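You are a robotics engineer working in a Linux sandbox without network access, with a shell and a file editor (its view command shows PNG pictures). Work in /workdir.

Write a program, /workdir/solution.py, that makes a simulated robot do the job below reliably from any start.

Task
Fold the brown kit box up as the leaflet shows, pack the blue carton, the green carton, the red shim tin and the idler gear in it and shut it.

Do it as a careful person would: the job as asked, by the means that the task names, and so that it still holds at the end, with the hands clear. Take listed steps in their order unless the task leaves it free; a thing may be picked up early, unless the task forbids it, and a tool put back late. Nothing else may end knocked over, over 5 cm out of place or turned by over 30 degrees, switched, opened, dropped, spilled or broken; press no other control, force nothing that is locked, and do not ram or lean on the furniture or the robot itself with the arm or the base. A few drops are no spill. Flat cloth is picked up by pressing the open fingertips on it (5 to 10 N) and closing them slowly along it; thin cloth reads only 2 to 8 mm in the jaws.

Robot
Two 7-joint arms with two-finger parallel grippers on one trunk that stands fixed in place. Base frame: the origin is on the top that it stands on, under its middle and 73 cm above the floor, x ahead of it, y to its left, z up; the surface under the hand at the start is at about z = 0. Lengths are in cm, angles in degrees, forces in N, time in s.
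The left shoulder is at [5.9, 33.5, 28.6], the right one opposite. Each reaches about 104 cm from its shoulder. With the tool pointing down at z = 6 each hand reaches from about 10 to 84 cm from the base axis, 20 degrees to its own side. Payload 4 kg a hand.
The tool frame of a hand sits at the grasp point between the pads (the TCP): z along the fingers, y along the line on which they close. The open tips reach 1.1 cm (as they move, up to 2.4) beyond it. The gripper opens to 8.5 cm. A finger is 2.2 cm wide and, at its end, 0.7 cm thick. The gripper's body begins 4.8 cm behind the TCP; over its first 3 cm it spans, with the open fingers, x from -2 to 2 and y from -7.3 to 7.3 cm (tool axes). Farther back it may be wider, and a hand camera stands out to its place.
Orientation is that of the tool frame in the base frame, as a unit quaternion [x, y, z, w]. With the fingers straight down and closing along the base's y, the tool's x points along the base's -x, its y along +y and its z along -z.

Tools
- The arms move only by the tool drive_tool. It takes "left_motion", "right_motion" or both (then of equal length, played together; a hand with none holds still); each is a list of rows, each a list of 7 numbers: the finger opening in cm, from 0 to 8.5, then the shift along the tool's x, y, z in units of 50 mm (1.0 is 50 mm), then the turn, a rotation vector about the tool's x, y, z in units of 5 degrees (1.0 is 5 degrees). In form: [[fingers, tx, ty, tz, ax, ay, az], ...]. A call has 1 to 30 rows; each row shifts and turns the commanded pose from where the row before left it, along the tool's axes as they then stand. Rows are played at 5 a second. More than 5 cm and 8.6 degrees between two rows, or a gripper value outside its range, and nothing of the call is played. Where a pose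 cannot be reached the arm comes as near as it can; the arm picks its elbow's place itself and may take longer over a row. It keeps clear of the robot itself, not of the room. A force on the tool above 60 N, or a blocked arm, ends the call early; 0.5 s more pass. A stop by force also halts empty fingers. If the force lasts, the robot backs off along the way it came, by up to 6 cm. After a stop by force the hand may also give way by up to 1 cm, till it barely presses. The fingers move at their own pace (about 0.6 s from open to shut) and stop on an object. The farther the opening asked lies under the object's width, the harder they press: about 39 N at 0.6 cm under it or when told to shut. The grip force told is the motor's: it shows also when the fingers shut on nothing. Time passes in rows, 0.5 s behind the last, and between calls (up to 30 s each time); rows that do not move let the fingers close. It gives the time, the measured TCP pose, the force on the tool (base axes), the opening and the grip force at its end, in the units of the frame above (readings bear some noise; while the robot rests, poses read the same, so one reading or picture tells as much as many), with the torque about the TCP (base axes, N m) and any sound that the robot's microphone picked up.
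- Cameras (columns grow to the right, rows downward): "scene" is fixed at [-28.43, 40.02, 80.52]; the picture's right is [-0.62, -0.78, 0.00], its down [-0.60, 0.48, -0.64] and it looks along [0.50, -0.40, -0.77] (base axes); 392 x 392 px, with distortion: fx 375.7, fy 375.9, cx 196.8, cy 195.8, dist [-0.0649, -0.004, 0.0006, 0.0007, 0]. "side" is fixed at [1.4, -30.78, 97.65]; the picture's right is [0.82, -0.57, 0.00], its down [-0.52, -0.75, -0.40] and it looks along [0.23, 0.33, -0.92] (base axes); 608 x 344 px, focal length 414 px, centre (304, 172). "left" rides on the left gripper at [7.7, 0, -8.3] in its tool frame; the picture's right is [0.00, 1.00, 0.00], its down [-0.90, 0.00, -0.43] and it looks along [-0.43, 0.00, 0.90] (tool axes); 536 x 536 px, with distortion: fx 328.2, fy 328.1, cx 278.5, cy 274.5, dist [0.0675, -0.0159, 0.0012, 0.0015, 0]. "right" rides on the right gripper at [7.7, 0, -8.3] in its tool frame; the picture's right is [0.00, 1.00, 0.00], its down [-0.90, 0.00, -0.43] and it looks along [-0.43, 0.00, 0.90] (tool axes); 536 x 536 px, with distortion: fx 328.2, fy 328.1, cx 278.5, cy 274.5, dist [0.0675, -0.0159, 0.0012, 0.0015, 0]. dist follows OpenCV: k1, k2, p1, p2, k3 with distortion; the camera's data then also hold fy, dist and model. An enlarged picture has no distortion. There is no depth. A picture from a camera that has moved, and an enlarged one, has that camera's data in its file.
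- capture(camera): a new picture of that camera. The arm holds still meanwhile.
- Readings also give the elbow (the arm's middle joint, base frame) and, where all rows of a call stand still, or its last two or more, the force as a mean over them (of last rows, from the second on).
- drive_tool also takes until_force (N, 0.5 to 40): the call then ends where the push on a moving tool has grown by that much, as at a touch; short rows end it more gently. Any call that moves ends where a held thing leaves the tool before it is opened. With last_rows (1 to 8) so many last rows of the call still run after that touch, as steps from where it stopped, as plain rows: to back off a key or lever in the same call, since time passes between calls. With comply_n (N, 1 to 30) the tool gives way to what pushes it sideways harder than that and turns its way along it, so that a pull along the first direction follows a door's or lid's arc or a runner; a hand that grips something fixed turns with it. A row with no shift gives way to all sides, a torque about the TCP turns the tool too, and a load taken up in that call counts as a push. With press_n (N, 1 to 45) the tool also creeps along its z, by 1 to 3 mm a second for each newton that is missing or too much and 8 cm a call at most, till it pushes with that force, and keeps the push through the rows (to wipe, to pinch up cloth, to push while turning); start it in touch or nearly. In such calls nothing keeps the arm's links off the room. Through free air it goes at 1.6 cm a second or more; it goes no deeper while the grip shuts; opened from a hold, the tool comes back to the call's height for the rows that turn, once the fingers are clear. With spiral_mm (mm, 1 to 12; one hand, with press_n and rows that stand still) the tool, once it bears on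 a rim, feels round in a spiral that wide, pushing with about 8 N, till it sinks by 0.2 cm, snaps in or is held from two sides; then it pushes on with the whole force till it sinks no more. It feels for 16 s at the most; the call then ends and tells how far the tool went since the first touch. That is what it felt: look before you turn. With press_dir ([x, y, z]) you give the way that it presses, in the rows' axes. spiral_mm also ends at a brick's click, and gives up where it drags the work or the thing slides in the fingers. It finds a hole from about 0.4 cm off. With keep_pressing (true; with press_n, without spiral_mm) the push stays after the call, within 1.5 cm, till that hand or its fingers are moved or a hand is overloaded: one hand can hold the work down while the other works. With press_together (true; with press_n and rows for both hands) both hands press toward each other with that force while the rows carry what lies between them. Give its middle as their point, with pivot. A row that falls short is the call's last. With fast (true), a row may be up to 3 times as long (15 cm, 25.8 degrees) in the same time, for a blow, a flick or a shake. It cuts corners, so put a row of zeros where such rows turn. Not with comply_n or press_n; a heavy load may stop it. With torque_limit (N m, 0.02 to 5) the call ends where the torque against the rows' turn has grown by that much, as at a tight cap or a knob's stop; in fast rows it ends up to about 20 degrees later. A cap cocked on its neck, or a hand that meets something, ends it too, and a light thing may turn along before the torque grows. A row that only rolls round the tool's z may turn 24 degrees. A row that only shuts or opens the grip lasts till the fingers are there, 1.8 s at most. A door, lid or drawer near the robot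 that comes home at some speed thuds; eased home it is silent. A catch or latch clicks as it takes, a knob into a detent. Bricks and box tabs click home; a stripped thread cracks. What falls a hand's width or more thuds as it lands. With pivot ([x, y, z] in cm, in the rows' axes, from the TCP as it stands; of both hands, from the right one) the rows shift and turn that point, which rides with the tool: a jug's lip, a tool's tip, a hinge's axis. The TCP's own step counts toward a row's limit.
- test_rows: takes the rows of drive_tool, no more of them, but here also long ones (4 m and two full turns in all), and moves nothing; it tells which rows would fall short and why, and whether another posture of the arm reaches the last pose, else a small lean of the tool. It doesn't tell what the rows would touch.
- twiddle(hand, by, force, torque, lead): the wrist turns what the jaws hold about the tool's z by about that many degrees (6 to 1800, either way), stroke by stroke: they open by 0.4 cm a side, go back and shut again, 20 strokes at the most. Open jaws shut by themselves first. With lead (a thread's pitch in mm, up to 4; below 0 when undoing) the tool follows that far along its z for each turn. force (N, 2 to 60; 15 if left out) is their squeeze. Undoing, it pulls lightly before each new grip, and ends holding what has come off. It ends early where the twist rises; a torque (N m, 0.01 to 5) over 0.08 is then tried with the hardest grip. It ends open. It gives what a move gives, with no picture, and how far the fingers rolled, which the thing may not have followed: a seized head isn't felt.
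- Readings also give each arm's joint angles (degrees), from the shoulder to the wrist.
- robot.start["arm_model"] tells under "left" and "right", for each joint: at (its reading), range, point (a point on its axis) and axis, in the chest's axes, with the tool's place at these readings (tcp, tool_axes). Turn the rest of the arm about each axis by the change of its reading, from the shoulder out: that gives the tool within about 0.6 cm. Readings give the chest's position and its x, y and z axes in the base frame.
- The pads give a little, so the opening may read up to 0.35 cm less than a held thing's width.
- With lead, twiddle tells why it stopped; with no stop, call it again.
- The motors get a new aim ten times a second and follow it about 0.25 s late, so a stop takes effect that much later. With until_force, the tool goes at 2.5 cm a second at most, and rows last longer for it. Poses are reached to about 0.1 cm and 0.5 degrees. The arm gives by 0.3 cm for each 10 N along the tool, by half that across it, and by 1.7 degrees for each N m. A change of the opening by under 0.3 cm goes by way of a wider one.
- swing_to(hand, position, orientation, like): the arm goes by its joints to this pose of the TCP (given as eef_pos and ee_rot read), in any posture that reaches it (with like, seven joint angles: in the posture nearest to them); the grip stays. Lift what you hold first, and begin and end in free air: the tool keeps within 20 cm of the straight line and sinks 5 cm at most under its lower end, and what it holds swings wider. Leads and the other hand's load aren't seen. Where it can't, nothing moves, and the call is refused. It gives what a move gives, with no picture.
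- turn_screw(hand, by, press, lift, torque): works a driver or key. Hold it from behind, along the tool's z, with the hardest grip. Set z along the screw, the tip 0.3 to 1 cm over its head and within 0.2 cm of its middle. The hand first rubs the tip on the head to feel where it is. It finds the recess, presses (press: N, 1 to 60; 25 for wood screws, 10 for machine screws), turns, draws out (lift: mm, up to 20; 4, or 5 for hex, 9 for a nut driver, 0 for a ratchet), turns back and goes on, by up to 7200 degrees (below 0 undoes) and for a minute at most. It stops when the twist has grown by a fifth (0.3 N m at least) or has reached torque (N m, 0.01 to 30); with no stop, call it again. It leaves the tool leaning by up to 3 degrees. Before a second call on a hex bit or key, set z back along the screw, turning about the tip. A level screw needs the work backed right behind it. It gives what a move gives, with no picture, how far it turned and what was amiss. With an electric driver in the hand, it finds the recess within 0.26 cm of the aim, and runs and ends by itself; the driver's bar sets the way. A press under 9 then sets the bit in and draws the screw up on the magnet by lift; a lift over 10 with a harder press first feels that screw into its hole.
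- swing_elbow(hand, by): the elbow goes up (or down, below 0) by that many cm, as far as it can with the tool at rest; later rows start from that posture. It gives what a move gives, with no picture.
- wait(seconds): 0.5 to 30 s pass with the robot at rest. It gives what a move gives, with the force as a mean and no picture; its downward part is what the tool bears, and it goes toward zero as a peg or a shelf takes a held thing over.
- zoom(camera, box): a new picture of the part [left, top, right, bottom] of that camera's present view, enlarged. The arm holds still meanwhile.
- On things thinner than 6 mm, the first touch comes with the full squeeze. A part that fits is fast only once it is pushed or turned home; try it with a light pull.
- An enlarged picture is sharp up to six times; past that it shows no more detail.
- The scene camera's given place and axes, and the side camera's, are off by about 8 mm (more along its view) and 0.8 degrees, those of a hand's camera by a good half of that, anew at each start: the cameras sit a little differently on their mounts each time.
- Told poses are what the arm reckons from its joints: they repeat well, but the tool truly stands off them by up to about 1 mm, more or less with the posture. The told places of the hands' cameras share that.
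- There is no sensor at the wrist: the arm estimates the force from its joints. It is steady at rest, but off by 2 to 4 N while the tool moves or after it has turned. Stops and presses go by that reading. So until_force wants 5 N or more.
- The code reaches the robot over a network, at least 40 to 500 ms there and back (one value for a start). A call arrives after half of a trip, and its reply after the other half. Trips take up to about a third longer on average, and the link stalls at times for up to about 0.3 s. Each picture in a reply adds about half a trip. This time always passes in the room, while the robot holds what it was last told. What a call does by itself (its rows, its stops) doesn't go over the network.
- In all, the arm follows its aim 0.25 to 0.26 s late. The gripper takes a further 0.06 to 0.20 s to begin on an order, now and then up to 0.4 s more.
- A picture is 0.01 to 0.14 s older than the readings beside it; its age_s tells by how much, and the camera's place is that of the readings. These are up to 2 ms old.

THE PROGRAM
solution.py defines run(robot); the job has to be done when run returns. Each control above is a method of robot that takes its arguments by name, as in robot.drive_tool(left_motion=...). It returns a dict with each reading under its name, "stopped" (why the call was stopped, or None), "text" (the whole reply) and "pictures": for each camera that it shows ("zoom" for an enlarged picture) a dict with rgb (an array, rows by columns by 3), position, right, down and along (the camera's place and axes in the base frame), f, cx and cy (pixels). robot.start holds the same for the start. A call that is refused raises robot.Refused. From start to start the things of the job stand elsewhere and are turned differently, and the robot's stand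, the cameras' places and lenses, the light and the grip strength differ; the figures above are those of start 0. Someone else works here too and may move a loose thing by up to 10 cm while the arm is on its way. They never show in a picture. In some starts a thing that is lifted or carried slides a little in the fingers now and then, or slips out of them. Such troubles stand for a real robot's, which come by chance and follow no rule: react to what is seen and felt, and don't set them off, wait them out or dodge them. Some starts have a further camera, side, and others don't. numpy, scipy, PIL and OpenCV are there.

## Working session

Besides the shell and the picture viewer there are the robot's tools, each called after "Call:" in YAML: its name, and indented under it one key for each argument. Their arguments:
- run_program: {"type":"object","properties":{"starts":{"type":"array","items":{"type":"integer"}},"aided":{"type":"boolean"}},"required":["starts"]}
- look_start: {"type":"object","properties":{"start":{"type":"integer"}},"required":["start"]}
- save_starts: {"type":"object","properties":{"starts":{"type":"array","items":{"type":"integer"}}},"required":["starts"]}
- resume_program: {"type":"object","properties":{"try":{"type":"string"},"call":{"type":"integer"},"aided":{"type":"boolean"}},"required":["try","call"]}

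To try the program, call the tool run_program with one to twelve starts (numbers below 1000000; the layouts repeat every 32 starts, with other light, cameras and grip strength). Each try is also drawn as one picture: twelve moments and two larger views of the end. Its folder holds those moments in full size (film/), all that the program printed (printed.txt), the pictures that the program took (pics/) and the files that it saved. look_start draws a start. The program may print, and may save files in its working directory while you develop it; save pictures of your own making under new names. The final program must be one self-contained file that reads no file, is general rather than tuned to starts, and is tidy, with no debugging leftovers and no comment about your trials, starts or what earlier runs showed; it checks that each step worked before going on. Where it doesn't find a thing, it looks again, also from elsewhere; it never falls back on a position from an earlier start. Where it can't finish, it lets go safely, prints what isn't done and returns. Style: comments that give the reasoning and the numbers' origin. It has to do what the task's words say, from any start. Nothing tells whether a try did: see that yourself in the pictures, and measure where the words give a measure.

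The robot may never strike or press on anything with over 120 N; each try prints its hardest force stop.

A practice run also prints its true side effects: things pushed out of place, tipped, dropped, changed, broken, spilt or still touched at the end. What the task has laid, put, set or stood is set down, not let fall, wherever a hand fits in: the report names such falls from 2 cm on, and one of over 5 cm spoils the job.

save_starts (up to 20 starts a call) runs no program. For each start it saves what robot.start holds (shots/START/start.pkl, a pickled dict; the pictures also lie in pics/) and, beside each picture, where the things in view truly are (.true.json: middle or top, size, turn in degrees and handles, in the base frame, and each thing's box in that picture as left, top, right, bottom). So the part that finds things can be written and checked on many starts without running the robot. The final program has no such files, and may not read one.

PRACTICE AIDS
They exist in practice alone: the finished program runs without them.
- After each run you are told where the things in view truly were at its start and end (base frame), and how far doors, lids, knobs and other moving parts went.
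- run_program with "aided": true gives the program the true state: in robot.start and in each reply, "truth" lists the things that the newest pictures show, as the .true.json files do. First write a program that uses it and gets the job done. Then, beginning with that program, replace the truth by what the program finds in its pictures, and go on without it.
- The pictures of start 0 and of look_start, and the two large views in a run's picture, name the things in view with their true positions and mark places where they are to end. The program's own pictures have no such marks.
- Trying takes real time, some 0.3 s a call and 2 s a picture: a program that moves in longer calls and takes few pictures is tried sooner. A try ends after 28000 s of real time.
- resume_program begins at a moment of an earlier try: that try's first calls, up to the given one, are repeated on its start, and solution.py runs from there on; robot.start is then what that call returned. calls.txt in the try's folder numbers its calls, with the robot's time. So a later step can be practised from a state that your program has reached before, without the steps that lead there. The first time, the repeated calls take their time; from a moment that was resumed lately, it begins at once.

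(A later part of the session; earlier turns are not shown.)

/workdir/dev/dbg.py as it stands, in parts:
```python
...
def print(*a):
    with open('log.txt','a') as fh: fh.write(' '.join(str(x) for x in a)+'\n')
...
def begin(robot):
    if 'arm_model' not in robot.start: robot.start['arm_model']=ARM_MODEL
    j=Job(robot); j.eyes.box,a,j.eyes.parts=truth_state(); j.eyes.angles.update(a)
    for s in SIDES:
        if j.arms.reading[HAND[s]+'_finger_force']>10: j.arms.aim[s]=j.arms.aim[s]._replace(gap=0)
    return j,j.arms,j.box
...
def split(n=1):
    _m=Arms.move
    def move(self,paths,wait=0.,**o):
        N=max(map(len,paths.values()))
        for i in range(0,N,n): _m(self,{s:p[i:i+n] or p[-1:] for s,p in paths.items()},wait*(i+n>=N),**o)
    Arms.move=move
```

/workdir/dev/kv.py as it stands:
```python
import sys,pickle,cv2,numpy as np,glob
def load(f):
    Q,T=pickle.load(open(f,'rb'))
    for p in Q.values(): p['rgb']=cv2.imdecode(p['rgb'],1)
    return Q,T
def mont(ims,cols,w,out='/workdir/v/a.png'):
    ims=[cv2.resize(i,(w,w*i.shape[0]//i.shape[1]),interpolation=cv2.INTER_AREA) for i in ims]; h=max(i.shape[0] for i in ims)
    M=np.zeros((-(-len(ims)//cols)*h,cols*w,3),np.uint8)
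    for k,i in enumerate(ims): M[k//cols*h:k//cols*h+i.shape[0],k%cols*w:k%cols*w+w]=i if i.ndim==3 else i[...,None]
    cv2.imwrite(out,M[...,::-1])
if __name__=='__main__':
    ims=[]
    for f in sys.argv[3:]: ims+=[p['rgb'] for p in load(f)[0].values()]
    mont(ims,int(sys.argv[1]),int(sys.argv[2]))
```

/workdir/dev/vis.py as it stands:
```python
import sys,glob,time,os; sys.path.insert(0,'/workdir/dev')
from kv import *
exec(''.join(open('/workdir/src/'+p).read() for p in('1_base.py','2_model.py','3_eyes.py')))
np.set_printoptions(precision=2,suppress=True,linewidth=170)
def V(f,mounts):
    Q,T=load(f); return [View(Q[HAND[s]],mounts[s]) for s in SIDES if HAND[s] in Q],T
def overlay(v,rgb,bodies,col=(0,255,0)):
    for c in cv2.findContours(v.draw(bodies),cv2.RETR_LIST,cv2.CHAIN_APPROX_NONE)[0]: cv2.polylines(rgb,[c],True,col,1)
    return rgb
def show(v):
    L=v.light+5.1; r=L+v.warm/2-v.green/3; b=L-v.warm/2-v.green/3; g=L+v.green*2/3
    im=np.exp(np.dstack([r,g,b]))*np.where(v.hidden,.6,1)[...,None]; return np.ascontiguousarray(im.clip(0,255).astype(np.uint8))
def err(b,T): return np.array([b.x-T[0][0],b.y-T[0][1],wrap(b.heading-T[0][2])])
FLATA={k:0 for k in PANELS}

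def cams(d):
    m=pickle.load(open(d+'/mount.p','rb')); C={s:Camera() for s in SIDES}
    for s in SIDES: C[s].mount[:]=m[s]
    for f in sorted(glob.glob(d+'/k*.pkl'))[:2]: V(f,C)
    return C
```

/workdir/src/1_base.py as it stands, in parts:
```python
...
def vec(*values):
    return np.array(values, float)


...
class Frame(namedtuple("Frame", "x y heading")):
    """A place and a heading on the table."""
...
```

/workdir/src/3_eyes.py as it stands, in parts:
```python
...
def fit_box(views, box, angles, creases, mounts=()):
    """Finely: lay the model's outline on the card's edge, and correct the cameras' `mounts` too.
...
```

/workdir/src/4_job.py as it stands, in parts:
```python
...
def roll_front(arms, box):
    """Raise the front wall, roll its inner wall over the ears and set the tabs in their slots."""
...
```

Call:
run_program:
  starts: [40,41,42,44,45,46,47,48]
  aided: true

```text
start 40: the program ran to its end; ended at 511 s after 260 calls; force stops 0; side effects: none; picture: runs/063_start40/film.png
truly, at the start (base frame, cm): brown kit box middle [21.9, 2.2, 0.2], turned 111.0 degrees; blue carton middle [18.3, -19.4, 1.0], turned -120.0 degrees; brown kit box inside top [21.8, 2.1, 0.3], turned 111.0 degrees; green carton middle [27.8, -21.5, 0.9], turned 135.0 degrees; red shim tin middle [16.4, 31.6, 0.9], turned -37.0 degrees; idler gear middle [13.5, 21.3, 0.9], turned -60.0 degrees; brown kit box left front ear middle [34.7, -5.0, 0.2], turned to -0.0 degrees (shut 90.0, open 0.0); brown kit box left side middle [26.0, -8.4, 0.2], turned to 0.0 degrees (shut 90.0, open 0.0); brown kit box right front ear middle [26.5, 16.1, 0.2], turned to -0.0 degrees (shut 90.0, open 0.0); brown kit box front wall middle [30.4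, 5.5, 0.2], turned to -0.0 degrees (shut 90.0, open 0.0); brown kit box wall top middle [32.7, 6.4, 0.2], turned to -0.0 degrees (shut 90.0, open 0.0); brown kit box inner wall middle [35.0, 7.2, 0.2], turned to 0.0 degrees (shut 90.0, open 0.0); brown kit box left back ear middle [17.6, -11.6, 0.2], turned to 0.0 degrees (shut 90.0, open 0.0); brown kit box back wall middle [13.4, -1.1, 0.2], turned to -0.0 degrees (shut 90.0, open 0.0); brown kit box right side middle [17.8, 12.7, 0.2], turned to 0.0 degrees (shut 90.0, open 0.0); brown kit box left lid wing middle [9.0, -13.9, 0.2], turned to 0.0 degrees (shut 90.0, open 0.0)
truly, at the end (base frame, cm): brown kit box middle [31.0, -1.0, 0.2], turned 109.0 degrees; blue carton middle [35.1, -3.9, 1.3], turned -72.0 degrees; brown kit box inside top [30.9, -1.1, 0.3], turned 109.0 degrees; green carton middle [32.0, 2.5, 1.2], turned 110.0 degrees; red shim tin middle [29.2, -6.0, 1.2], turned -28.0 degrees; idler gear middle [27.2, 1.4, 1.2], turned -21.0 degrees; brown kit box right front ear middle [35.2, 7.2, 2.3], turned to 89.5 degrees (shut 90.0, open 0.0); brown kit box left lid wing middle [33.4, -9.3, 2.8], turned to 95.4 degrees (shut 90.0, open 0.0); brown kit box left side middle [34.0, -9.7, 2.3], turned to 89.2 degrees (shut 90.0, open 0.0); brown kit box wall top middle [37.3, 1.1, 4.5], turned to 83.6 degrees (shut 90.0, open 0.0); brown kit box left front ear middle [39.4, -5.0, 2.3], turned to 89.5 degrees (shut 90.0, open 0.0); brown kit box right lid wing middle [27.8, 6.9, 2.8], turned to 95.4 degrees (shut 90.0, open 0.0); brown kit box front wall middle [37.6, 1.2, 2.3], turned to 89.3 degrees (shut 90.0, open 0.0); brown kit box lid flap middle [36.5, 0.8, 2.6], turned to 85.9 degrees (shut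 90.0, open 0.0); brown kit box inner wall middle [36.9, 1.0, 2.4], turned to 95.4 degrees (shut 90.0, open 0.0); brown kit box right side middle [28.1, 7.6, 2.3], turned to 89.2 degrees (shut 90.0, open 0.0)
truly, parts that move: brown kit box left front ear turns from 90 (shut) to 0 (open) degrees: -0 at the start, -68.6 to 161.4 on the way, 89.5 at the end; brown kit box left side turns from 90 (shut) to 0 (open) degrees: 0 at the start, 0 to 157.7 on the way, 89.2 at the end; brown kit box right front ear turns from 90 (shut) to 0 (open) degrees: -0 at the start, -69.2 to 159.8 on the way, 89.5 at the end; brown kit box front wall turns from 90 (shut) to 0 (open) degrees: -0 at the start, -0.1 to 90.7 on the way, 89.3 at the end; brown kit box wall top turns from 90 (shut) to 0 (open) degrees: -0 at the start, -0 to 97.5 on the way, 83.6 at the end; brown kit box inner wall turns from 90 (shut) to 0 (open) degrees: 0 at the start, 0 to 110 on the way, 95.4 at the end; brown kit box left back ear turns from 90 (shut) to 0 (open) degrees: 0 at the start, -68.6 to 166.7 on the way, 89.5 at the end; brown kit box back wall turns from 90 (shut) to 0 (open) degrees: -0 at the start, -0.2 to 90.6 on the way, 87.1 at the end

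start 41: the program ran to its end; ended at 536 s after 271 calls; force stops 0; side effects: none; picture: runs/063_start41/film.png
truly, at the start (base frame, cm): brown kit box middle [25.7, 3.5, 0.2], turned 103.0 degrees; blue carton middle [36.7, -13.2, 1.0], turned -58.0 degrees; brown kit box inside top [25.6, 3.5, 0.3], turned 103.0 degrees; green carton middle [26.5, -24.9, 0.9], turned -163.0 degrees; red shim tin middle [25.1, 35.2, 0.9], turned 176.0 degrees; idler gear middle [21.2, 21.8, 0.9], turned 155.0 degrees; brown kit box left front ear middle [37.3, -5.4, 0.2], turned to -0.0 degrees (shut 90.0, open 0.0); brown kit box left side middle [28.3, -7.5, 0.2], turned to 0.0 degrees (shut 90.0, open 0.0); brown kit box inner wall middle [39.4, 6.7, 0.2], turned to -0.0 degrees (shut 90.0, open 0.0); brown kit box wall top middle [37.0, 6.1, 0.2], turned to -0.0 degrees (shut 90.0, open 0.0); brown kit box front wall middle [34.6, 5.6, 0.2], turned to -0.0 degrees (shut 90.0, open 0.0); brown kit box right front ear middle [32.2, 16.6, 0.2], turned to -0.0 degrees (shut 90.0, open 0.0); brown kit box left back ear middle [19.5, -9.5, 0.2], turned to 0.0 degrees (shut 90.0, open 0.0); brown kit box right side middle [23.2, 14.5, 0.2], turned to 0.0 degrees (shut 90.0, open 0.0); brown kit box back wall middle [16.9, 1.5, 0.2], turned to -0.0 degrees (shut 90.0, open 0.0); brown kit box left lid wing middle [10.6, -10.6, 0.2], turned to 0.0 degrees (shut 90.0, open 0.0)
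truly, at the end (base frame, cm): brown kit box middle [30.9, -1.0, 0.2], turned 109.0 degrees; blue carton middle [32.3, 3.2, 1.3], turned -70.0 degrees; brown kit box inside top [30.7, -1.1, 0.3], turned 109.0 degrees; green carton middle [34.5, -3.8, 1.2], turned -161.0 degrees; red shim tin middle [26.8, 1.4, 1.2], turned -165.0 degrees; idler gear middle [29.4, -5.5, 1.2], turned -166.0 degrees; brown kit box left lid wing middle [33.3, -9.3, 2.7], turned to 92.4 degrees (shut 90.0, open 0.0); brown kit box right front ear middle [35.0, 7.3, 2.3], turned to 89.5 degrees (shut 90.0, open 0.0); brown kit box left side middle [33.9, -9.7, 2.3], turned to 89.3 degrees (shut 90.0, open 0.0); brown kit box wall top middle [37.1, 1.1, 4.5], turned to 84.4 degrees (shut 90.0, open 0.0); brown kit box left front ear middle [39.2, -5.0, 2.3], turned to 89.5 degrees (shut 90.0, open 0.0); brown kit box front wall middle [37.5, 1.3, 2.3], turned to 89.3 degrees (shut 90.0, open 0.0); brown kit box right lid wing middle [27.7, 6.9, 2.7], turned to 95.3 degrees (shut 90.0, open 0.0); brown kit box inner wall middle [36.8, 1.0, 2.4], turned to 94.6 degrees (shut 90.0, open 0.0); brown kit box right side middle [27.9, 7.7, 2.3], turned to 89.3 degrees (shut 90.0, open 0.0); brown kit box lid flap middle [36.4, 0.9, 2.4], turned to 85.4 degrees (shut 90.0, open 0.0)
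truly, parts that move: brown kit box left front ear turns from 90 (shut) to 0 (open) degrees: -0 at the start, -65.8 to 160.8 on the way, 89.5 at the end; brown kit box left side turns from 90 (shut) to 0 (open) degrees: 0 at the start, 0 to 156.9 on the way, 89.3 at the end; brown kit box inner wall turns from 90 (shut) to 0 (open) degrees: -0 at the start, -0 to 108.4 on the way, 94.6 at the end; brown kit box wall top turns from 90 (shut) to 0 (open) degrees: -0 at the start, -0 to 97.7 on the way, 84.4 at the end; brown kit box front wall turns from 90 (shut) to 0 (open) degrees: -0 at the start, -0 to 90.7 on the way, 89.3 at the end; brown kit box right front ear turns from 90 (shut) to 0 (open) degrees: -0 at the start, -71 to 160.3 on the way, 89.5 at the end; brown kit box left back ear turns from 90 (shut) to 0 (open) degrees: 0 at the start, -65.7 to 164.7 on the way, 89.5 at the end; brown kit box right side turns from 90 (shut) to 0 (open) degrees: 0 at the start, 0 to 158.4 on the way, 89.3 at the end

start 42: the program ran to its end; ended at 575 s after 318 calls; force stops 0; side effects: none; picture: runs/063_start42/film.png
truly, at the start (base frame, cm): brown kit box middle [24.1, 2.4, 0.2], turned 88.0 degrees; blue carton middle [30.8, -18.4, 1.0], turned -50.0 degrees; brown kit box inside top [24.0, 2.4, 0.3], turned 88.0 degrees; green carton middle [11.0, -22.6, 0.9], turned 148.0 degrees; red shim tin middle [33.1, 19.8, 0.9], turned -100.0 degrees; idler gear middle [24.4, 21.4, 0.9], turned -47.0 degrees; brown kit box left front ear middle [33.1, -9.1, 0.2], turned to -0.0 degrees (shut 90.0, open 0.0); brown kit box inner wall middle [38.1, 2.1, 0.2], turned to 0.0 degrees (shut 90.0, open 0.0); brown kit box wall top middle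 [35.7, 2.1, 0.2], turned to -0.0 degrees (shut 90.0, open 0.0); brown kit box left side middle [23.8, -8.9, 0.2], turned to 0.0 degrees (shut 90.0, open 0.0); brown kit box front wall middle [33.2, 2.2, 0.2], turned to -0.0 degrees (shut 90.0, open 0.0); brown kit box right front ear middle [33.7, 13.5, 0.2], turned to -0.0 degrees (shut 90.0, open 0.0); brown kit box right side middle [24.4, 13.7, 0.2], turned to 0.0 degrees (shut 90.0, open 0.0); brown kit box left back ear middle [14.8, -8.6, 0.2], turned to 0.0 degrees (shut 90.0, open 0.0); brown kit box back wall middle [15.1, 2.7, 0.2], turned to -0.0 degrees (shut 90.0, open 0.0); brown kit box right back ear middle [15.4, 14.0, 0.2], turned to 0.0 degrees (shut 90.0, open 0.0)
truly, at the end (base frame, cm): brown kit box middle [30.5, 0.0, 0.2], turned 90.0 degrees; blue carton middle [27.3, 3.6, 1.3], turned -90.0 degrees; brown kit box inside top [30.3, 0.0, 0.3], turned 90.0 degrees; green carton middle [33.4, -3.7, 1.2], turned -91.0 degrees; red shim tin middle [33.5, 20.3, 0.9], turned -99.0 degrees; idler gear middle [27.6, -3.8, 1.2], turned -37.0 degrees; brown kit box right front ear middle [37.1, 6.4, 2.3], turned to 89.5 degrees (shut 90.0, open 0.0); brown kit box left front ear middle [37.1, -6.5, 2.3], turned to 89.5 degrees (shut 90.0, open 0.0); brown kit box right side middle [30.5, 9.1, 2.3], turned to 90.1 degrees (shut 90.0, open 0.0); brown kit box left side middle [30.5, -9.2, 2.3], turned to 90.1 degrees (shut 90.0, open 0.0); brown kit box wall top middle [37.1, 0.0, 4.5], turned to 83.0 degrees (shut 90.0, open 0.0); brown kit box inner wall middle [36.7, 0.0, 2.4], turned to 96.0 degrees (shut 90.0, open 0.0); brown kit box front wall middle [37.4, 0.0, 2.3], turned to 89.4 degrees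 (shut 90.0, open 0.0); brown kit box left back ear middle [23.9, -6.7, 2.3], turned to 89.3 degrees (shut 90.0, open 0.0); brown kit box right back ear middle [23.8, 6.7, 2.3], turned to 87.9 degrees (shut 90.0, open 0.0); brown kit box left lid wing middle [16.2, -8.6, 8.4], turned to 95.6 degrees (shut 90.0, open 0.0)
truly, parts that move: brown kit box left front ear turns from 90 (shut) to 0 (open) degrees: -0 at the start, -69.5 to 161 on the way, 89.5 at the end; brown kit box inner wall turns from 90 (shut) to 0 (open) degrees: 0 at the start, 0 to 108.6 on the way, 96 at the end; brown kit box wall top turns from 90 (shut) to 0 (open) degrees: -0 at the start, -0 to 98.2 on the way, 83 at the end; brown kit box left side turns from 90 (shut) to 0 (open) degrees: 0 at the start, -0.1 to 158 on the way, 90.1 at the end; brown kit box front wall turns from 90 (shut) to 0 (open) degrees: -0 at the start, -0 to 90.7 on the way, 89.4 at the end; brown kit box right front ear turns from 90 (shut) to 0 (open) degrees: -0 at the start, -68.5 to 158.7 on the way, 89.5 at the end; brown kit box right side turns from 90 (shut) to 0 (open) degrees: 0 at the start, 0 to 157.7 on the way, 90.1 at the end; brown kit box left back ear turns from 90 (shut) to 0 (open) degrees: 0 at the start, -69.5 to 164.7 on the way, 89.3 at the end

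start 44: the program ran to its end; ended at 289 s after 132 calls; force stops 0; side effects: none; picture: runs/063_start44/film.png
truly, at the start (base frame, cm): brown kit box middle [21.7, -7.4, 0.2], turned 119.0 degrees; blue carton middle [35.3, -24.2, 1.0], turned 86.0 degrees; brown kit box inside top [21.6, -7.5, 0.3], turned 119.0 degrees; green carton middle [22.9, -30.9, 0.9], turned 80.0 degrees; red shim tin middle [21.6, 17.3, 0.9], turned -125.0 degrees; idler gear middle [16.3, 26.4, 0.9], turned 111.0 degrees; brown kit box left front ear middle [35.3, -12.8, 0.2], turned to -0.0 degrees (shut 90.0, open 0.0); brown kit box left side middle [27.2, -17.3, 0.2], turned to 0.0 degrees (shut 90.0, open 0.0); brown kit box inner wall middle [34.0, -0.6, 0.2], turned to 0.0 degrees (shut 90.0, open 0.0); brown kit box wall top middle [31.9, -1.8, 0.2], turned to -0.0 degrees (shut 90.0, open 0.0); brown kit box right front ear middle [24.4, 7.0, 0.2], turned to -0.0 degrees (shut 90.0, open 0.0); brown kit box front wall middle [29.7, -3.0, 0.2], turned to -0.0 degrees (shut 90.0, open 0.0); brown kit box left back ear middle [19.3, -21.7, 0.2], turned to 0.0 degrees (shut 90.0, open 0.0); brown kit box right side middle [16.3, 2.5, 0.2], turned to 0.0 degrees (shut 90.0, open 0.0); brown kit box left lid wing middle [11.1, -25.1, 0.2], turned to 0.0 degrees (shut 90.0, open 0.0); brown kit box back wall middle [13.8, -11.8, 0.2], turned to -0.0 degrees (shut 90.0, open 0.0)
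truly, at the end (base frame, cm): brown kit box middle [20.9, 3.9, 0.2], turned 92.0 degrees; blue carton middle [35.3, -24.2, 1.0], turned 86.0 degrees; brown kit box inside top [20.7, 3.9, 0.3], turned 92.0 degrees; green carton middle [22.9, -30.9, 0.9], turned 80.0 degrees; red shim tin middle [30.0, 22.0, 0.9], turned -105.0 degrees; idler gear middle [16.3, 26.4, 0.9], turned 111.0 degrees; brown kit box right front ear middle [27.4, 10.6, 2.5], turned to 87.3 degrees (shut 90.0, open 0.0); brown kit box left front ear middle [27.8, -2.5, 2.5], turned to 87.6 degrees (shut 90.0, open 0.0); brown kit box inner wall middle [28.4, 4.1, 4.9], turned to 71.3 degrees (shut 90.0, open 0.0); brown kit box left side middle [21.2, -5.4, 2.3], turned to 86.4 degrees (shut 90.0, open 0.0); brown kit box right side middle [20.6, 13.1, 2.3], turned to 86.7 degrees (shut 90.0, open 0.0); brown kit box wall top middle [30.4, 4.2, 3.9], turned to 38.7 degrees (shut 90.0, open 0.0); brown kit box front wall middle [29.1, 4.1, 1.9], turned to 52.4 degrees (shut 90.0, open 0.0); brown kit box left back ear middle [12.6, -7.0, 2.2], turned to -32.5 degrees (shut 90.0, open 0.0); brown kit box right back ear middle [12.0, 14.2, 2.2], turned to -34.1 degrees (shut 90.0, open 0.0); brown kit box back wall middle [11.8, 3.6, 0.2], turned to 0.2 degrees (shut 90.0, open 0.0)
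truly, parts that move: brown kit box left front ear turns from 90 (shut) to 0 (open) degrees: -0 at the start, -68.4 to 160.6 on the way, 87.6 at the end; brown kit box left side turns from 90 (shut) to 0 (open) degrees: 0 at the start, -0.1 to 157.7 on the way, 86.4 at the end; brown kit box inner wall turns from 90 (shut) to 0 (open) degrees: 0 at the start, 0 to 121 on the way, 71.3 at the end; brown kit box wall top turns from 90 (shut) to 0 (open) degrees: -0 at the start, -0 to 73.3 on the way, 38.7 at the end; brown kit box right front ear turns from 90 (shut) to 0 (open) degrees: -0 at the start, -70 to 160.6 on the way, 87.3 at the end; brown kit box front wall turns from 90 (shut) to 0 (open) degrees: -0 at the start, -0 to 90.7 on the way, 52.4 at the end; brown kit box left back ear turns from 90 (shut) to 0 (open) degrees: 0 at the start, -68.3 to 0.3 on the way, -32.5 at the end; brown kit box right side turns from 90 (shut) to 0 (open) degrees: 0 at the start, 0 to 158.2 on the way, 86.7 at the end

start 45: the program ran to its end; ended at 263 s after 120 calls; force stops 0; side effects: none; picture: runs/063_start45/film.png
truly, at the start (base frame, cm): brown kit box middle [24.2, 5.0, 0.2], turned 109.0 degrees; blue carton middle [28.7, -22.1, 1.0], turned -47.0 degrees; brown kit box inside top [24.0, 5.0, 0.3], turned 109.0 degrees; green carton middle [11.2, -19.0, 0.9], turned 162.0 degrees; red shim tin middle [31.6, 29.0, 0.9], turned -112.0 degrees; idler gear middle [23.5, 24.6, 0.9], turned 50.0 degrees; brown kit box left front ear middle [36.6, -2.7, 0.2], turned to -0.0 degrees (shut 90.0, open 0.0); brown kit box left side middle [27.8, -5.7, 0.2], turned to 0.0 degrees (shut 90.0, open 0.0); brown kit box inner wall middle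 [37.5, 9.5, 0.2], turned to 0.0 degrees (shut 90.0, open 0.0); brown kit box right front ear middle [29.4, 18.7, 0.2], turned to -0.0 degrees (shut 90.0, open 0.0); brown kit box wall top middle [35.2, 8.7, 0.2], turned to -0.0 degrees (shut 90.0, open 0.0); brown kit box front wall middle [32.8, 7.9, 0.2], turned to -0.0 degrees (shut 90.0, open 0.0); brown kit box left back ear middle [19.2, -8.5, 0.2], turned to 0.0 degrees (shut 90.0, open 0.0); brown kit box right side middle [20.6, 15.8, 0.2], turned to 0.0 degrees (shut 90.0, open 0.0); brown kit box back wall middle [15.6, 2.1, 0.2], turned to -0.0 degrees (shut 90.0, open 0.0)
truly, at the end (base frame, cm): brown kit box middle [20.7, 6.0, 0.2], turned 84.0 degrees; blue carton middle [28.7, -22.1, 1.0], turned -47.0 degrees; brown kit box inside top [20.6, 6.0, 0.3], turned 84.0 degrees; green carton middle [11.2, -19.0, 0.9], turned 162.0 degrees; red shim tin middle [31.6, 29.0, 0.9], turned -112.0 degrees; idler gear middle [23.5, 24.6, 0.9], turned 50.0 degrees; brown kit box right front ear middle [28.0, 11.9, 2.5], turned to 88.0 degrees (shut 90.0, open 0.0); brown kit box inner wall middle [28.5, 5.3, 5.2], turned to 70.4 degrees (shut 90.0, open 0.0); brown kit box left front ear middle [26.8, -1.2, 2.5], turned to 85.6 degrees (shut 90.0, open 0.0); brown kit box right side middle [21.6, 15.3, 2.3], turned to 86.6 degrees (shut 90.0, open 0.0); brown kit box left side middle [19.8, -3.2, 2.3], turned to 86.1 degrees (shut 90.0, open 0.0); brown kit box wall top middle [30.3, 5.1, 3.9], turned to 28.7 degrees (shut 90.0, open 0.0); brown kit box front wall middle [28.9, 5.2, 1.9], turned to 52.4 degrees (shut 90.0, open 0.0); brown kit box right back ear middle [13.2, 17.5, 2.2], turned to -34.3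 degrees (shut 90.0, open 0.0); brown kit box left back ear middle [11.1, -3.7, 2.2], turned to -32.6 degrees (shut 90.0, open 0.0); brown kit box back wall middle [11.7, 6.9, 0.2], turned to 0.2 degrees (shut 90.0, open 0.0)
truly, parts that move: brown kit box left front ear turns from 90 (shut) to 0 (open) degrees: -0 at the start, -68.6 to 161.5 on the way, 85.6 at the end; brown kit box left side turns from 90 (shut) to 0 (open) degrees: 0 at the start, -0.1 to 157.7 on the way, 86.1 at the end; brown kit box inner wall turns from 90 (shut) to 0 (open) degrees: 0 at the start, 0 to 121.7 on the way, 70.4 at the end; brown kit box right front ear turns from 90 (shut) to 0 (open) degrees: -0 at the start, -70.4 to 162.3 on the way, 88 at the end; brown kit box wall top turns from 90 (shut) to 0 (open) degrees: -0 at the start, -0 to 60.2 on the way, 28.7 at the end; brown kit box front wall turns from 90 (shut) to 0 (open) degrees: -0 at the start, -0.1 to 90.7 on the way, 52.4 at the end; brown kit box left back ear turns from 90 (shut) to 0 (open) degrees: 0 at the start, -68.5 to 0.1 on the way, -32.6 at the end; brown kit box right side turns from 90 (shut) to 0 (open) degrees: 0 at the start, 0 to 158.3 on the way, 86.6 at the end

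start 46: the program ran to its end; ended at 620 s after 284 calls; force stops 2, the hardest at 69 N; side effects: none; picture: runs/063_start46/film.png
truly, at the start (base frame, cm): brown kit box middle [20.9, 4.0, 0.2], turned 92.0 degrees; blue carton middle [26.3, -18.2, 1.0], turned 170.0 degrees; brown kit box inside top [20.8, 4.0, 0.3], turned 92.0 degrees; green carton middle [18.5, -27.6, 0.9], turned -107.0 degrees; red shim tin middle [35.7, 21.9, 0.9], turned 135.0 degrees; idler gear middle [27.1, 23.0, 0.9], turned 162.0 degrees; brown kit box right front ear middle [29.7, 15.7, 0.2], turned to -0.0 degrees (shut 90.0, open 0.0); brown kit box inner wall middle [34.9, 4.6, 0.2], turned to 0.0 degrees (shut 90.0, open 0.0); brown kit box wall top middle [32.5, 4.5, 0.2], turned to -0.0 degrees (shut 90.0, open 0.0); brown kit box front wall middle [30.0, 4.4, 0.2], turned to -0.0 degrees (shut 90.0, open 0.0); brown kit box left front ear middle [30.7, -6.9, 0.2], turned to -0.0 degrees (shut 90.0, open 0.0); brown kit box right side middle [20.5, 15.3, 0.2], turned to 0.0 degrees (shut 90.0, open 0.0); brown kit box left side middle [21.4, -7.3, 0.2], turned to 0.0 degrees (shut 90.0, open 0.0)
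truly, at the end (base frame, cm): brown kit box middle [32.5, -0.4, 0.2], turned 110.0 degrees; blue carton middle [35.8, -3.1, 1.3], turned -159.0 degrees; brown kit box inside top [32.3, -0.4, 0.3], turned 110.0 degrees; green carton middle [30.3, -5.4, 1.2], turned -69.0 degrees; red shim tin middle [33.7, 4.0, 1.2], turned 166.0 degrees; idler gear middle [28.3, 1.9, 1.2], turned -168.0 degrees; brown kit box left lid wing middle [35.1, -8.6, 4.6], turned to 93.6 degrees (shut 90.0, open 0.0); brown kit box lid flap middle [37.7, 1.6, 6.0], turned to 87.5 degrees (shut 90.0, open 0.0); brown kit box wall top middle [38.7, 1.9, 4.4], turned to 95.1 degrees (shut 90.0, open 0.0); brown kit box right front ear middle [36.4, 8.0, 2.3], turned to 89.5 degrees (shut 90.0, open 0.0); brown kit box right lid wing middle [29.1, 7.6, 4.6], turned to 93.4 degrees (shut 90.0, open 0.0); brown kit box left side middle [35.6, -8.9, 2.3], turned to 90.1 degrees (shut 90.0, open 0.0); brown kit box lid middle [31.5, -0.7, 6.1], turned to 79.9 degrees (shut 90.0, open 0.0); brown kit box left front ear middle [40.9, -4.1, 2.3], turned to 89.5 degrees (shut 90.0, open 0.0); brown kit box front wall middle [39.0, 2.1, 2.3], turned to 89.3 degrees (shut 90.0, open 0.0); brown kit box right side middle [29.3, 8.2, 2.3], turned to 89.8 degrees (shut 90.0, open 0.0)
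truly, parts that move: brown kit box right front ear turns from 90 (shut) to 0 (open) degrees: -0 at the start, -69.7 to 161.4 on the way, 89.5 at the end; brown kit box inner wall turns from 90 (shut) to 0 (open) degrees: 0 at the start, 0 to 108.2 on the way, 83.9 at the end; brown kit box wall top turns from 90 (shut) to 0 (open) degrees: -0 at the start, -0 to 97.5 on the way, 95.1 at the end; brown kit box front wall turns from 90 (shut) to 0 (open) degrees: -0 at the start, -0 to 90.7 on the way, 89.3 at the end; brown kit box left front ear turns from 90 (shut) to 0 (open) degrees: -0 at the start, -64.3 to 160.8 on the way, 89.5 at the end; brown kit box right side turns from 90 (shut) to 0 (open) degrees: 0 at the start, 0 to 158 on the way, 89.8 at the end; brown kit box left side turns from 90 (shut) to 0 (open) degrees: 0 at the start, 0 to 156.5 on the way, 90.1 at the end; brown kit box right back ear turns from 90 (shut) to 0 (open) degrees: 0 at the start, -69.6 to 158.4 on the way, 89 at the end

start 47: the program ran to its end; ended at 597 s after 271 calls; force stops 0; side effects: none; picture: runs/063_start47/film.png
truly, at the start (base frame, cm): brown kit box middle [21.8, 3.6, 0.2], turned 98.0 degrees; blue carton middle [0.0, -18.7, 1.0], turned -8.0 degrees; brown kit box inside top [21.7, 3.6, 0.3], turned 98.0 degrees; green carton middle [18.8, -15.9, 0.9], turned -5.0 degrees; red shim tin middle [27.6, 26.1, 0.9], turned -165.0 degrees; idler gear middle [15.2, 35.5, 0.9], turned -25.0 degrees; brown kit box inner wall middle [35.7, 5.6, 0.2], turned to 0.0 degrees (shut 90.0, open 0.0); brown kit box left front ear middle [32.6, -6.3, 0.2], turned to -0.0 degrees (shut 90.0, open 0.0); brown kit box wall top middle [33.3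, 5.2, 0.2], turned to -0.0 degrees (shut 90.0, open 0.0); brown kit box front wall middle [30.8, 4.9, 0.2], turned to -0.0 degrees (shut 90.0, open 0.0); brown kit box left side middle [23.4, -7.6, 0.2], turned to 0.0 degrees (shut 90.0, open 0.0); brown kit box right front ear middle [29.4, 16.1, 0.2], turned to -0.0 degrees (shut 90.0, open 0.0); brown kit box right side middle [20.2, 14.8, 0.2], turned to 0.0 degrees (shut 90.0, open 0.0); brown kit box left back ear middle [14.5, -8.9, 0.2], turned to 0.0 degrees (shut 90.0, open 0.0); brown kit box back wall middle [12.9, 2.3, 0.2], turned to -0.0 degrees (shut 90.0, open 0.0)
truly, at the end (base frame, cm): brown kit box middle [31.0, -1.3, 0.2], turned 110.0 degrees; blue carton middle [26.7, 1.1, 1.3], turned 110.0 degrees; brown kit box inside top [30.8, -1.4, 0.3], turned 110.0 degrees; green carton middle [32.2, 3.1, 1.2], turned 19.0 degrees; red shim tin middle [34.9, -3.9, 1.2], turned -135.0 degrees; idler gear middle [29.1, -5.7, 1.2], turned 14.0 degrees; brown kit box right front ear middle [35.0, 7.0, 2.3], turned to 89.5 degrees (shut 90.0, open 0.0); brown kit box left lid wing middle [33.4, -9.5, 2.7], turned to 95.8 degrees (shut 90.0, open 0.0); brown kit box left side middle [34.1, -9.9, 2.3], turned to 89.3 degrees (shut 90.0, open 0.0); brown kit box wall top middle [37.2, 0.9, 4.5], turned to 83.7 degrees (shut 90.0, open 0.0); brown kit box left front ear middle [39.4, -5.1, 2.3], turned to 89.5 degrees (shut 90.0, open 0.0); brown kit box front wall middle [37.5, 1.1, 2.3], turned to 89.3 degrees (shut 90.0, open 0.0); brown kit box inner wall middle [36.8, 0.8, 2.4], turned to 95.3 degrees (shut 90.0, open 0.0); brown kit box right lid wing middle [27.6, 6.6, 2.7], turned to 95.5 degrees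 (shut 90.0, open 0.0); brown kit box lid flap middle [36.4, 0.7, 2.5], turned to 85.6 degrees (shut 90.0, open 0.0); brown kit box right side middle [27.9, 7.3, 2.3], turned to 89.3 degrees (shut 90.0, open 0.0)
truly, parts that move: brown kit box inner wall turns from 90 (shut) to 0 (open) degrees: 0 at the start, 0 to 109.3 on the way, 95.3 at the end; brown kit box left front ear turns from 90 (shut) to 0 (open) degrees: -0 at the start, -69 to 159.8 on the way, 89.5 at the end; brown kit box wall top turns from 90 (shut) to 0 (open) degrees: -0 at the start, -0 to 97.5 on the way, 83.7 at the end; brown kit box front wall turns from 90 (shut) to 0 (open) degrees: -0 at the start, -0 to 90.6 on the way, 89.3 at the end; brown kit box left side turns from 90 (shut) to 0 (open) degrees: 0 at the start, 0 to 157.8 on the way, 89.3 at the end; brown kit box right front ear turns from 90 (shut) to 0 (open) degrees: -0 at the start, -70.1 to 160.6 on the way, 89.5 at the end; brown kit box right side turns from 90 (shut) to 0 (open) degrees: 0 at the start, 0 to 158.2 on the way, 89.3 at the end; brown kit box left back ear turns from 90 (shut) to 0 (open) degrees: 0 at the start, -69 to 163.9 on the way, 89.5 at the end

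start 48: the program ran to its end; ended at 524 s after 253 calls; force stops 0; side effects: none; picture: runs/063_start48/film.png
truly, at the start (base frame, cm): brown kit box middle [21.2, -3.4, 0.2], turned 92.0 degrees; blue carton middle [28.7, -37.4, 1.0], turned -131.0 degrees; brown kit box inside top [21.0, -3.4, 0.3], turned 92.0 degrees; green carton middle [0.4, -21.8, 0.9], turned 123.0 degrees; red shim tin middle [3.5, 22.0, 0.9], turned 160.0 degrees; idler gear middle [14.4, 16.0, 0.9], turned 162.0 degrees; brown kit box inner wall middle [35.2, -3.0, 0.2], turned to -0.0 degrees (shut 90.0, open 0.0); brown kit box right front ear middle [30.2, 8.2, 0.2], turned to -0.0 degrees (shut 90.0, open 0.0); brown kit box wall top middle [32.8, -3.1, 0.2], turned to -0.0 degrees (shut 90.0, open 0.0); brown kit box front wall middle [30.3, -3.1, 0.2], turned to -0.0 degrees (shut 90.0, open 0.0); brown kit box right side middle [20.9, 7.9, 0.2], turned to 0.0 degrees (shut 90.0, open 0.0); brown kit box left front ear middle [30.8, -14.4, 0.2], turned to -0.0 degrees (shut 90.0, open 0.0); brown kit box left side middle [21.5, -14.7, 0.2], turned to 0.0 degrees (shut 90.0, open 0.0); brown kit box right back ear middle [11.9, 7.6, 0.2], turned to 0.0 degrees (shut 90.0, open 0.0); brown kit box back wall middle [12.1, -3.6, 0.2], turned to -0.0 degrees (shut 90.0, open 0.0)
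truly, at the end (base frame, cm): brown kit box middle [31.1, -1.2, 0.2], turned 109.0 degrees; blue carton middle [32.3, 3.2, 1.3], turned -71.0 degrees; brown kit box inside top [30.9, -1.2, 0.3], turned 109.0 degrees; green carton middle [26.9, 1.4, 1.2], turned 18.0 degrees; red shim tin middle [29.4, -5.5, 1.2], turned -146.0 degrees; idler gear middle [34.9, -3.8, 1.2], turned 140.0 degrees; brown kit box left lid wing middle [33.3, -9.4, 2.8], turned to 95.2 degrees (shut 90.0, open 0.0); brown kit box right front ear middle [35.2, 7.1, 2.3], turned to 89.5 degrees (shut 90.0, open 0.0); brown kit box left side middle [34.0, -9.9, 2.3], turned to 89.1 degrees (shut 90.0, open 0.0); brown kit box wall top middle [37.3, 1.0, 4.5], turned to 81.9 degrees (shut 90.0, open 0.0); brown kit box left front ear middle [39.4, -5.2, 2.3], turned to 89.5 degrees (shut 90.0, open 0.0); brown kit box right lid wing middle [27.9, 6.9, 2.8], turned to 93.2 degrees (shut 90.0, open 0.0); brown kit box lid flap middle [36.5, 0.7, 2.7], turned to 86.2 degrees (shut 90.0, open 0.0); brown kit box front wall middle [37.6, 1.1, 2.3], turned to 89.4 degrees (shut 90.0, open 0.0); brown kit box inner wall middle [37.0, 0.8, 2.4], turned to 97.1 degrees (shut 90.0, open 0.0); brown kit box right side middle [28.1, 7.6, 2.3], turned to 89.1 degrees (shut 90.0, open 0.0)
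truly, parts that move: brown kit box inner wall turns from 90 (shut) to 0 (open) degrees: -0 at the start, -0 to 109.8 on the way, 97.1 at the end; brown kit box right front ear turns from 90 (shut) to 0 (open) degrees: -0 at the start, -69.9 to 158.8 on the way, 89.5 at the end; brown kit box wall top turns from 90 (shut) to 0 (open) degrees: -0 at the start, -0 to 98.2 on the way, 81.9 at the end; brown kit box front wall turns from 90 (shut) to 0 (open) degrees: -0 at the start, -0 to 90.7 on the way, 89.4 at the end; brown kit box right side turns from 90 (shut) to 0 (open) degrees: 0 at the start, 0 to 158.1 on the way, 89.1 at the end; brown kit box left front ear turns from 90 (shut) to 0 (open) degrees: -0 at the start, -63.4 to 159.8 on the way, 89.5 at the end; brown kit box left side turns from 90 (shut) to 0 (open) degrees: 0 at the start, 0 to 156.2 on the way, 89.1 at the end; brown kit box right back ear turns from 90 (shut) to 0 (open) degrees: 0 at the start, -69.9 to 162.5 on the way, 90 at the end
```

```bash
cd /workdir && ./lgs
```

```text
02:54:45
== 063_start40 1c 2d
   LOWQ  q0.55 ERR[-0.3,-0.2,-0.4] [21.6,2,20.6] []
#260 t511 shut_lid q1.00 [31,-1,19] back=87 lid=94 flap=86 be+=90
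== 063_start41 1c 1d
   LOWQ  q0.63 [25.6,3.5,12.1] []
#271 t536 shut_lid q1.00 [30.9,-1,19] back=87 lid=94 flap=85
== 063_start42 0c 1d
   LOWQ  q0.68 [24,2.7,-1.8] []
   STOP 99 stopped in row 16 (left hand): the held thing left the tool
   STOP 204 stopped in row 14 (left hand): touch
   STOP 224 stopped in row 14 (left hand): touch
   STOP 244 stopped in row 13 (left hand): touch
   STOP 264 stopped in row 13 (left hand): touch
   STOP 284 stopped in row 14 (left hand): touch
   STOP 304 stopped in row 14 (left hand): touch
Stopped: could not pack the red shim tin. Not done: packing the parts, shutting the lid.
== 063_start44 4c 1d
   LOWQ  q0.68 [21.8,-7.3,28.2] []
Stopped: could not fold and lock the front wall. Not done: folding the box, packing the parts, shutting the lid.
== 063_start45 4c 2d
Stopped: could not fold and lock the front wall. Not done: folding the box, packing the parts, shutting the lid.
== 063_start46 0c 1d
   LOWQ  q0.59 ERR[0.2,0.3,0.5] [21.1,4.3,2.5] []
#252 t556 shut_lid q0.94 [30.6,-1.3,19] back=79 lid=47 flap=39 be+=90
   STOP 259 stopped in row 2 (left hand): the held thing left the tool
#264 t586 shut_lid q0.99 [32.4,-0.3,20] top=95 inner=84 back=85 lid=80 flap=88 w+=93 w-=94
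   STOP 265 stopped in row 19 (left hand): the force on the tool passed its limit at 66 N (the reading
Trouble while trying to shut the lid: stopped in row 19 (left hand): the force on the tool passed its limit at 66 N (the readings are from a
   STOP 273 stopped in row 18 (left hand): the force on the tool passed its limit at 69 N (the reading
Trouble while trying to shut the lid: stopped in row 18 (left hand): the force on the tool passed its limit at 69 N (the readings are from a
Stopped: could not shut the lid. Not done: shutting the lid.
== 063_start47 1c 1d
   LOWQ  q0.61 ERR[-0.6,0.6,-0.2] [21.2,4.2,7.8] []
   STOP 19 stopped in row 8 (right hand): touch
#271 t596 shut_lid q1.00 [31,-1.3,20] back=87 lid=94 flap=86 be+=90
== 063_start48 1c 1d
   LOWQ  q0.60 [21,-3.3,1.7] []
   STOP 111 stopped in row 16 (left hand): the held thing left the tool
   STOP 182 stopped in row 15 (right hand): touch
Trouble while trying to pack the idler gear: the idler gear is not where it should be
#253 t524 shut_lid q1.00 [31.1,-1.2,19] back=87 lid=93 flap=86
```

```bash
cd /workdir && grep -E "transfer" runs/063_start42/log.txt | cut -c1-110; for s in 44 45; do echo; tail -12 runs/063_start$s/log.txt | head -9| cut -c1-130; done; echo; grep -E "roll_front" runs/06[13]*/log.txt | cut -c10-140; grep -E "raise_lid|wing|flap|carry" runs/063_start46/log.txt | cut -c1-130
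```

```text
#157 t326 transfer g e0.2 e0.1[3,-3.6] q0.90 [g[2.9,-3.7]] [30.5,0,0] 
#176 t355 transfer i e0.5 e0.5[-2.8,-3.7] q0.90 [i[-2.9,-3.8]] [30.5,0,0] 
#194 t382 transfer b e0.2 e0.1[-3.1,3.8] q0.89 [b[-3.2,3.7]] [30.5,0,0] 
#214 t413 transfer r e0.3 e0.3 q0.89 [30.5,0,0] 
#234 t446 transfer r e0.3 e0.4 q0.89 [30.5,0,0] 
#254 t478 transfer r e0.3 e0.3 q0.88 [30.5,0,0] 
#274 t509 transfer r e0.3 e0.3 q0.88 [30.5,0,0] 
#294 t539 transfer r e0.3 e0.4 q0.89 [30.5,0,0] 
#314 t571 transfer r e0.3 e0.4 q0.89 [30.5,0,0] 

#42 t82 raise_side q1.00 [22.6,-0.3,4] s+=86 fe+=-34 be+=-34
#50 t102 raise_side q0.99 [22.5,0,3] s-=86 fe-=-33 be-=-33
#58 t118 fold_ear q0.99 [22.5,0,3] fe+=87
#66 t134 fold_ear q0.99 [22.5,0,3] fe-=88
#78 t175 roll_front q1.00 [23.3,0.3,2] front=52 top=39 inner=66
#90 t202 catch_front q1.00 [22.9,1.5,2] inner=70
#103 t230 catch_front q0.99 [22.3,2.4,2] 
#115 t256 catch_front q1.00 [21.3,3.8,1] 
#128 t285 catch_front q1.00 [20.9,3.9,2] 

#31 t64 raise_side q1.00 [22.5,-0.1,1] s+=86 fe+=-34 be+=-34
#39 t83 raise_side q0.99 [22.4,0.2,0] s-=86 fe-=-33 be-=-33
#47 t99 fold_ear q1.00 [22.4,0.2,0] fe+=88
#55 t114 fold_ear q1.00 [22.5,0.2,0] fe-=88
#67 t154 roll_front q0.99 [22.4,0.2,0] front=37 top=17 inner=47
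#79 t181 catch_front q1.00 [21.6,2.1,-2] front=52 top=33 inner=69
#92 t208 catch_front q0.97 [21.1,4,-4] 
#104 t234 catch_front q0.95 [20.8,6,-6] 
#116 t259 catch_front q0.96 [20.7,6,-6] top=29 fe-=86

start33/log.txt:#66 t160 roll_front q1.00 [22.8,-0.2,-1] front=89 top=81 inner=98 s+=90 s-=90 fe-=90
start34/log.txt:#67 t156 roll_front q0.98 [23.4,0,-2] front=51 top=56 inner=47
start35/log.txt:#146 t271 roll_front q0.98 [23.6,-0.6,-5] front=51 top=56 inner=45
start37/log.txt:#66 t158 roll_front q1.00 [23.6,0.5,-3] front=50 top=56 inner=53
start38/log.txt:#73 t173 roll_front q1.00 [23.7,0.5,-2] front=50 top=56 inner=49
start39/log.txt:#60 t148 roll_front q1.00 [23.2,-0.1,-2] front=50 top=56 inner=44
start40/log.txt:#67 t158 roll_front q1.00 [23,0.5,-1] front=51 top=56 inner=56
start41/log.txt:#78 t180 roll_front q1.00 [23.7,1,0] front=51 top=56 inner=49
start42/log.txt:#60 t145 roll_front q1.00 [22.8,0,-1] front=89 top=81 inner=98 s+=90 fe+=90 s-=90 fe-=90
start44/log.txt:#78 t175 roll_front q1.00 [23.3,0.3,2] front=52 top=39 inner=66
start45/log.txt:#67 t154 roll_front q0.99 [22.4,0.2,0] front=37 top=17 inner=47
start46/log.txt:#78 t198 roll_front q0.99 [22.7,0.4,-2] front=89 top=81 inner=98 s+=90 s-=90
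start47/log.txt:#78 t193 roll_front q1.00 [23.2,0.5,-1] front=51 top=56 inner=43
start48/log.txt:#60 t151 roll_front q0.99 [23.8,-0.1,-2] front=51 top=56 inner=39
#88 t214 carry q0.93 [31.7,0,0] 
#113 t269 raise_lid [31.7,0.1,0] lid=8
#120 t290 fold_wing [31.9,0,0] back=80 lid=10 be+=89 w+=97
#132 t320 fold_wing [32,0,0] w-=96
#147 t354 fold_flap q0.97 [30.5,-1.5,20] inner=96 lid=0 flap=45 be+=87
#157 t372 carry q0.82 [30.6,-0.1,0] top=83 back=40
#240 t523 carry q0.86 [g[-3.6,-4]] [i[-2.8,3.6]] [30.5,-1.5,20] 
#252 t556 shut_lid q0.94 [30.6,-1.3,19] back=79 lid=47 flap=39 be+=90
#264 t586 shut_lid q0.99 [32.4,-0.3,20] top=95 inner=84 back=85 lid=80 flap=88 w+=93 w-=94
```

```bash
cd /workdir && cat > dev/verr.py <<'E'
"""box estimate before a step: python3 dev/verr.py GLOB STEP"""
exec(open('/workdir/dev/vis.py').read())
for d in sorted(glob.glob(sys.argv[1])):
    L=[l.split() for l in open(d+'/log.txt') if l[0]=='#']; i=[i for i,l in enumerate(L) if l[2]==sys.argv[2]]
    if not i: continue
    n=int(L[i[0]-1][0][1:]); calls=[l for l in open(d+'/calls.txt') if l.strip()[:1].isdigit()]
    k=sum('capture' in l for l in calls[:n]); C=cams(d); fs=sorted(glob.glob(d+'/k*.pkl')); vs,T=V(fs[k-2],C); vs+=V(fs[k-1],C)[0]
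    b,a,q=fit_box(vs,Frame(*T[0]),{**FLATA,**T[1]},[]); print(d[-2:],n,vec(*b),err(b,T),round(q,2),*L[i[0]][4:8])
E
head -3 runs/063_start45/calls.txt | cut -c1-150; python3 dev/verr.py 'runs/06[13]*' roll_front
cat > dev/x.py <<'E'
def experiment(robot):
    j,a,b=begin(robot); VERBOSE.add('roll_front')
    roll_front(a,b)
E
```

```text
1 8.6 s swing_to
2 16.7 s swing_to
3 17.6 s drive_tool
33 54 [22.51 -0.26 -0.68] [ 0.01  0.04 -0.68] 0.99 [22.8,-0.2,-1] front=89 top=81 inner=98
34 55 [22.45 -0.06 -1.26] [-0.05  0.14 -0.26] 1.0 [23.4,0,-2] front=51 top=56 inner=47
35 134 [22.5  -0.63 -2.52] [ 0.   -0.03  0.48] 0.99 [23.6,-0.6,-5] front=51 top=56 inner=45
37 54 [22.36  0.14 -0.6 ] [-0.14 -0.16  0.4 ] 0.99 [23.6,0.5,-3] front=50 top=56 inner=53
38 61 [22.48  0.09  0.06] [-0.12 -0.11  0.06] 1.0 [23.7,0.5,-2] front=50 top=56 inner=49
39 48 [22.17 -0.16 -0.39] [-0.03  0.14 -0.39] 0.99 [23.2,-0.1,-2] front=50 top=56 inner=44
40 55 [22.32  0.06  0.58] [-0.08 -0.14  0.58] 0.99 [23,0.5,-1] front=51 top=56 inner=56
41 66 [22.69  0.64  1.76] [-0.11 -0.16 -0.24] 1.0 [23.7,1,0] front=51 top=56 inner=49
42 48 [22.53  0.06  0.07] [-0.07 -0.04  0.07] 0.99 [22.8,0,-1] front=89 top=81 inner=98
44 66 [22.36 -0.04  2.56] [-0.14 -0.04 -0.44] 0.99 [23.3,0.3,2] front=52 top=39 inner=66
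45 55 [22.44  0.12  0.18] [-0.06 -0.08  0.18] 1.0 [22.4,0.2,0] front=37 top=17 inner=47
46 66 [22.2   0.42  0.13] [-0.2  -0.08  0.13] 1.0 [22.7,0.4,-2] front=89 top=81 inner=98
47 66 [22.28  0.38  1.44] [-0.12 -0.02  0.44] 0.99 [23.2,0.5,-1] front=51 top=56 inner=43
48 48 [22.33  0.02  0.45] [-0.07  0.02  0.45] 1.0 [23.8,-0.1,-2] front=51 top=56 inner=39
```

```bash
cd /workdir && cat > dev/x.py <<'E'
def experiment(robot):
    j,a,b=begin(robot); VERBOSE.add('roll_front'); split(3)
    b=j.eyes.box=Frame(22.44,.12,.18)
    roll_front(a,b)
E
./mk dev/x.py
```

```text
(no output)
```

Call:
resume_program:
  try: "063_start45"
  call: 55
  aided: true

```text
start 45: the program ran to its end; ended at 154 s after 17 calls; force stops 0; side effects: none; picture: runs/064_start45/film.png
truly, at the start (base frame, cm): brown kit box middle [24.2, 5.0, 0.2], turned 109.0 degrees; blue carton middle [28.7, -22.1, 1.0], turned -47.0 degrees; brown kit box inside top [24.0, 5.0, 0.3], turned 109.0 degrees; green carton middle [11.2, -19.0, 0.9], turned 162.0 degrees; red shim tin middle [31.6, 29.0, 0.9], turned -112.0 degrees; idler gear middle [23.5, 24.6, 0.9], turned 50.0 degrees; brown kit box left front ear middle [36.6, -2.7, 0.2], turned to -0.0 degrees (shut 90.0, open 0.0); brown kit box left side middle [27.8, -5.7, 0.2], turned to 0.0 degrees (shut 90.0, open 0.0); brown kit box inner wall middle [37.5, 9.5, 0.2], turned to 0.0 degrees (shut 90.0, open 0.0); brown kit box right front ear middle [29.4, 18.7, 0.2], turned to -0.0 degrees (shut 90.0, open 0.0); brown kit box wall top middle [35.2, 8.7, 0.2], turned to -0.0 degrees (shut 90.0, open 0.0); brown kit box front wall middle [32.8, 7.9, 0.2], turned to -0.0 degrees (shut 90.0, open 0.0); brown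 kit box left back ear middle [19.2, -8.5, 0.2], turned to 0.0 degrees (shut 90.0, open 0.0); brown kit box right side middle [20.6, 15.8, 0.2], turned to 0.0 degrees (shut 90.0, open 0.0); brown kit box back wall middle [15.6, 2.1, 0.2], turned to -0.0 degrees (shut 90.0, open 0.0)
truly, at the end (base frame, cm): brown kit box middle [23.5, 0.4, 0.2], turned 89.0 degrees; blue carton middle [28.7, -22.1, 1.0], turned -47.0 degrees; brown kit box inside top [23.4, 0.4, 0.3], turned 89.0 degrees; green carton middle [11.2, -19.0, 0.9], turned 162.0 degrees; red shim tin middle [31.6, 29.0, 0.9], turned -112.0 degrees; idler gear middle [23.5, 24.6, 0.9], turned 50.0 degrees; brown kit box inner wall middle [31.0, 0.3, 5.0], turned to 49.5 degrees (shut 90.0, open 0.0); brown kit box wall top middle [33.0, 0.2, 3.8], turned to 56.0 degrees (shut 90.0, open 0.0); brown kit box back wall middle [14.5, 0.6, 0.2], turned to 0.1 degrees (shut 90.0, open 0.0); brown kit box front wall middle [31.8, 0.3, 1.8], turned to 51.0 degrees (shut 90.0, open 0.0); brown kit box left front ear middle [30.1, -6.3, 2.5], turned to 87.7 degrees (shut 90.0, open 0.0); brown kit box right front ear middle [30.3, 6.9, 2.5], turned to 88.1 degrees (shut 90.0, open 0.0); brown kit box left back ear middle [14.7, -10.0, 2.2], turned to -32.7 degrees (shut 90.0, open 0.0); brown kit box left side middle [23.4, -8.9, 2.3], turned to 86.2 degrees (shut 90.0, open 0.0); brown kit box right side middle [23.7, 9.7, 2.3], turned to 86.7 degrees (shut 90.0, open 0.0); brown kit box right back ear middle [15.2, 11.2, 2.2], turned to -34.4 degrees (shut 90.0, open 0.0)
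truly, parts that move: brown kit box left front ear turns from 90 (shut) to 0 (open) degrees: -0 at the start, -68.6 to 161.5 on the way, 87.7 at the end; brown kit box left side turns from 90 (shut) to 0 (open) degrees: 0 at the start, -0.1 to 157.7 on the way, 86.2 at the end; brown kit box inner wall turns from 90 (shut) to 0 (open) degrees: 0 at the start, 0 to 90.1 on the way, 49.5 at the end; brown kit box right front ear turns from 90 (shut) to 0 (open) degrees: -0 at the start, -70.4 to 162.3 on the way, 88.1 at the end; brown kit box wall top turns from 90 (shut) to 0 (open) degrees: -0 at the start, -0 to 97.7 on the way, 56 at the end; brown kit box front wall turns from 90 (shut) to 0 (open) degrees: -0 at the start, -0.1 to 90.7 on the way, 51 at the end; brown kit box left back ear turns from 90 (shut) to 0 (open) degrees: 0 at the start, -68.5 to 0.1 on the way, -32.7 at the end; brown kit box right side turns from 90 (shut) to 0 (open) degrees: 0 at the start, 0 to 158.3 on the way, 86.7 at the end
```

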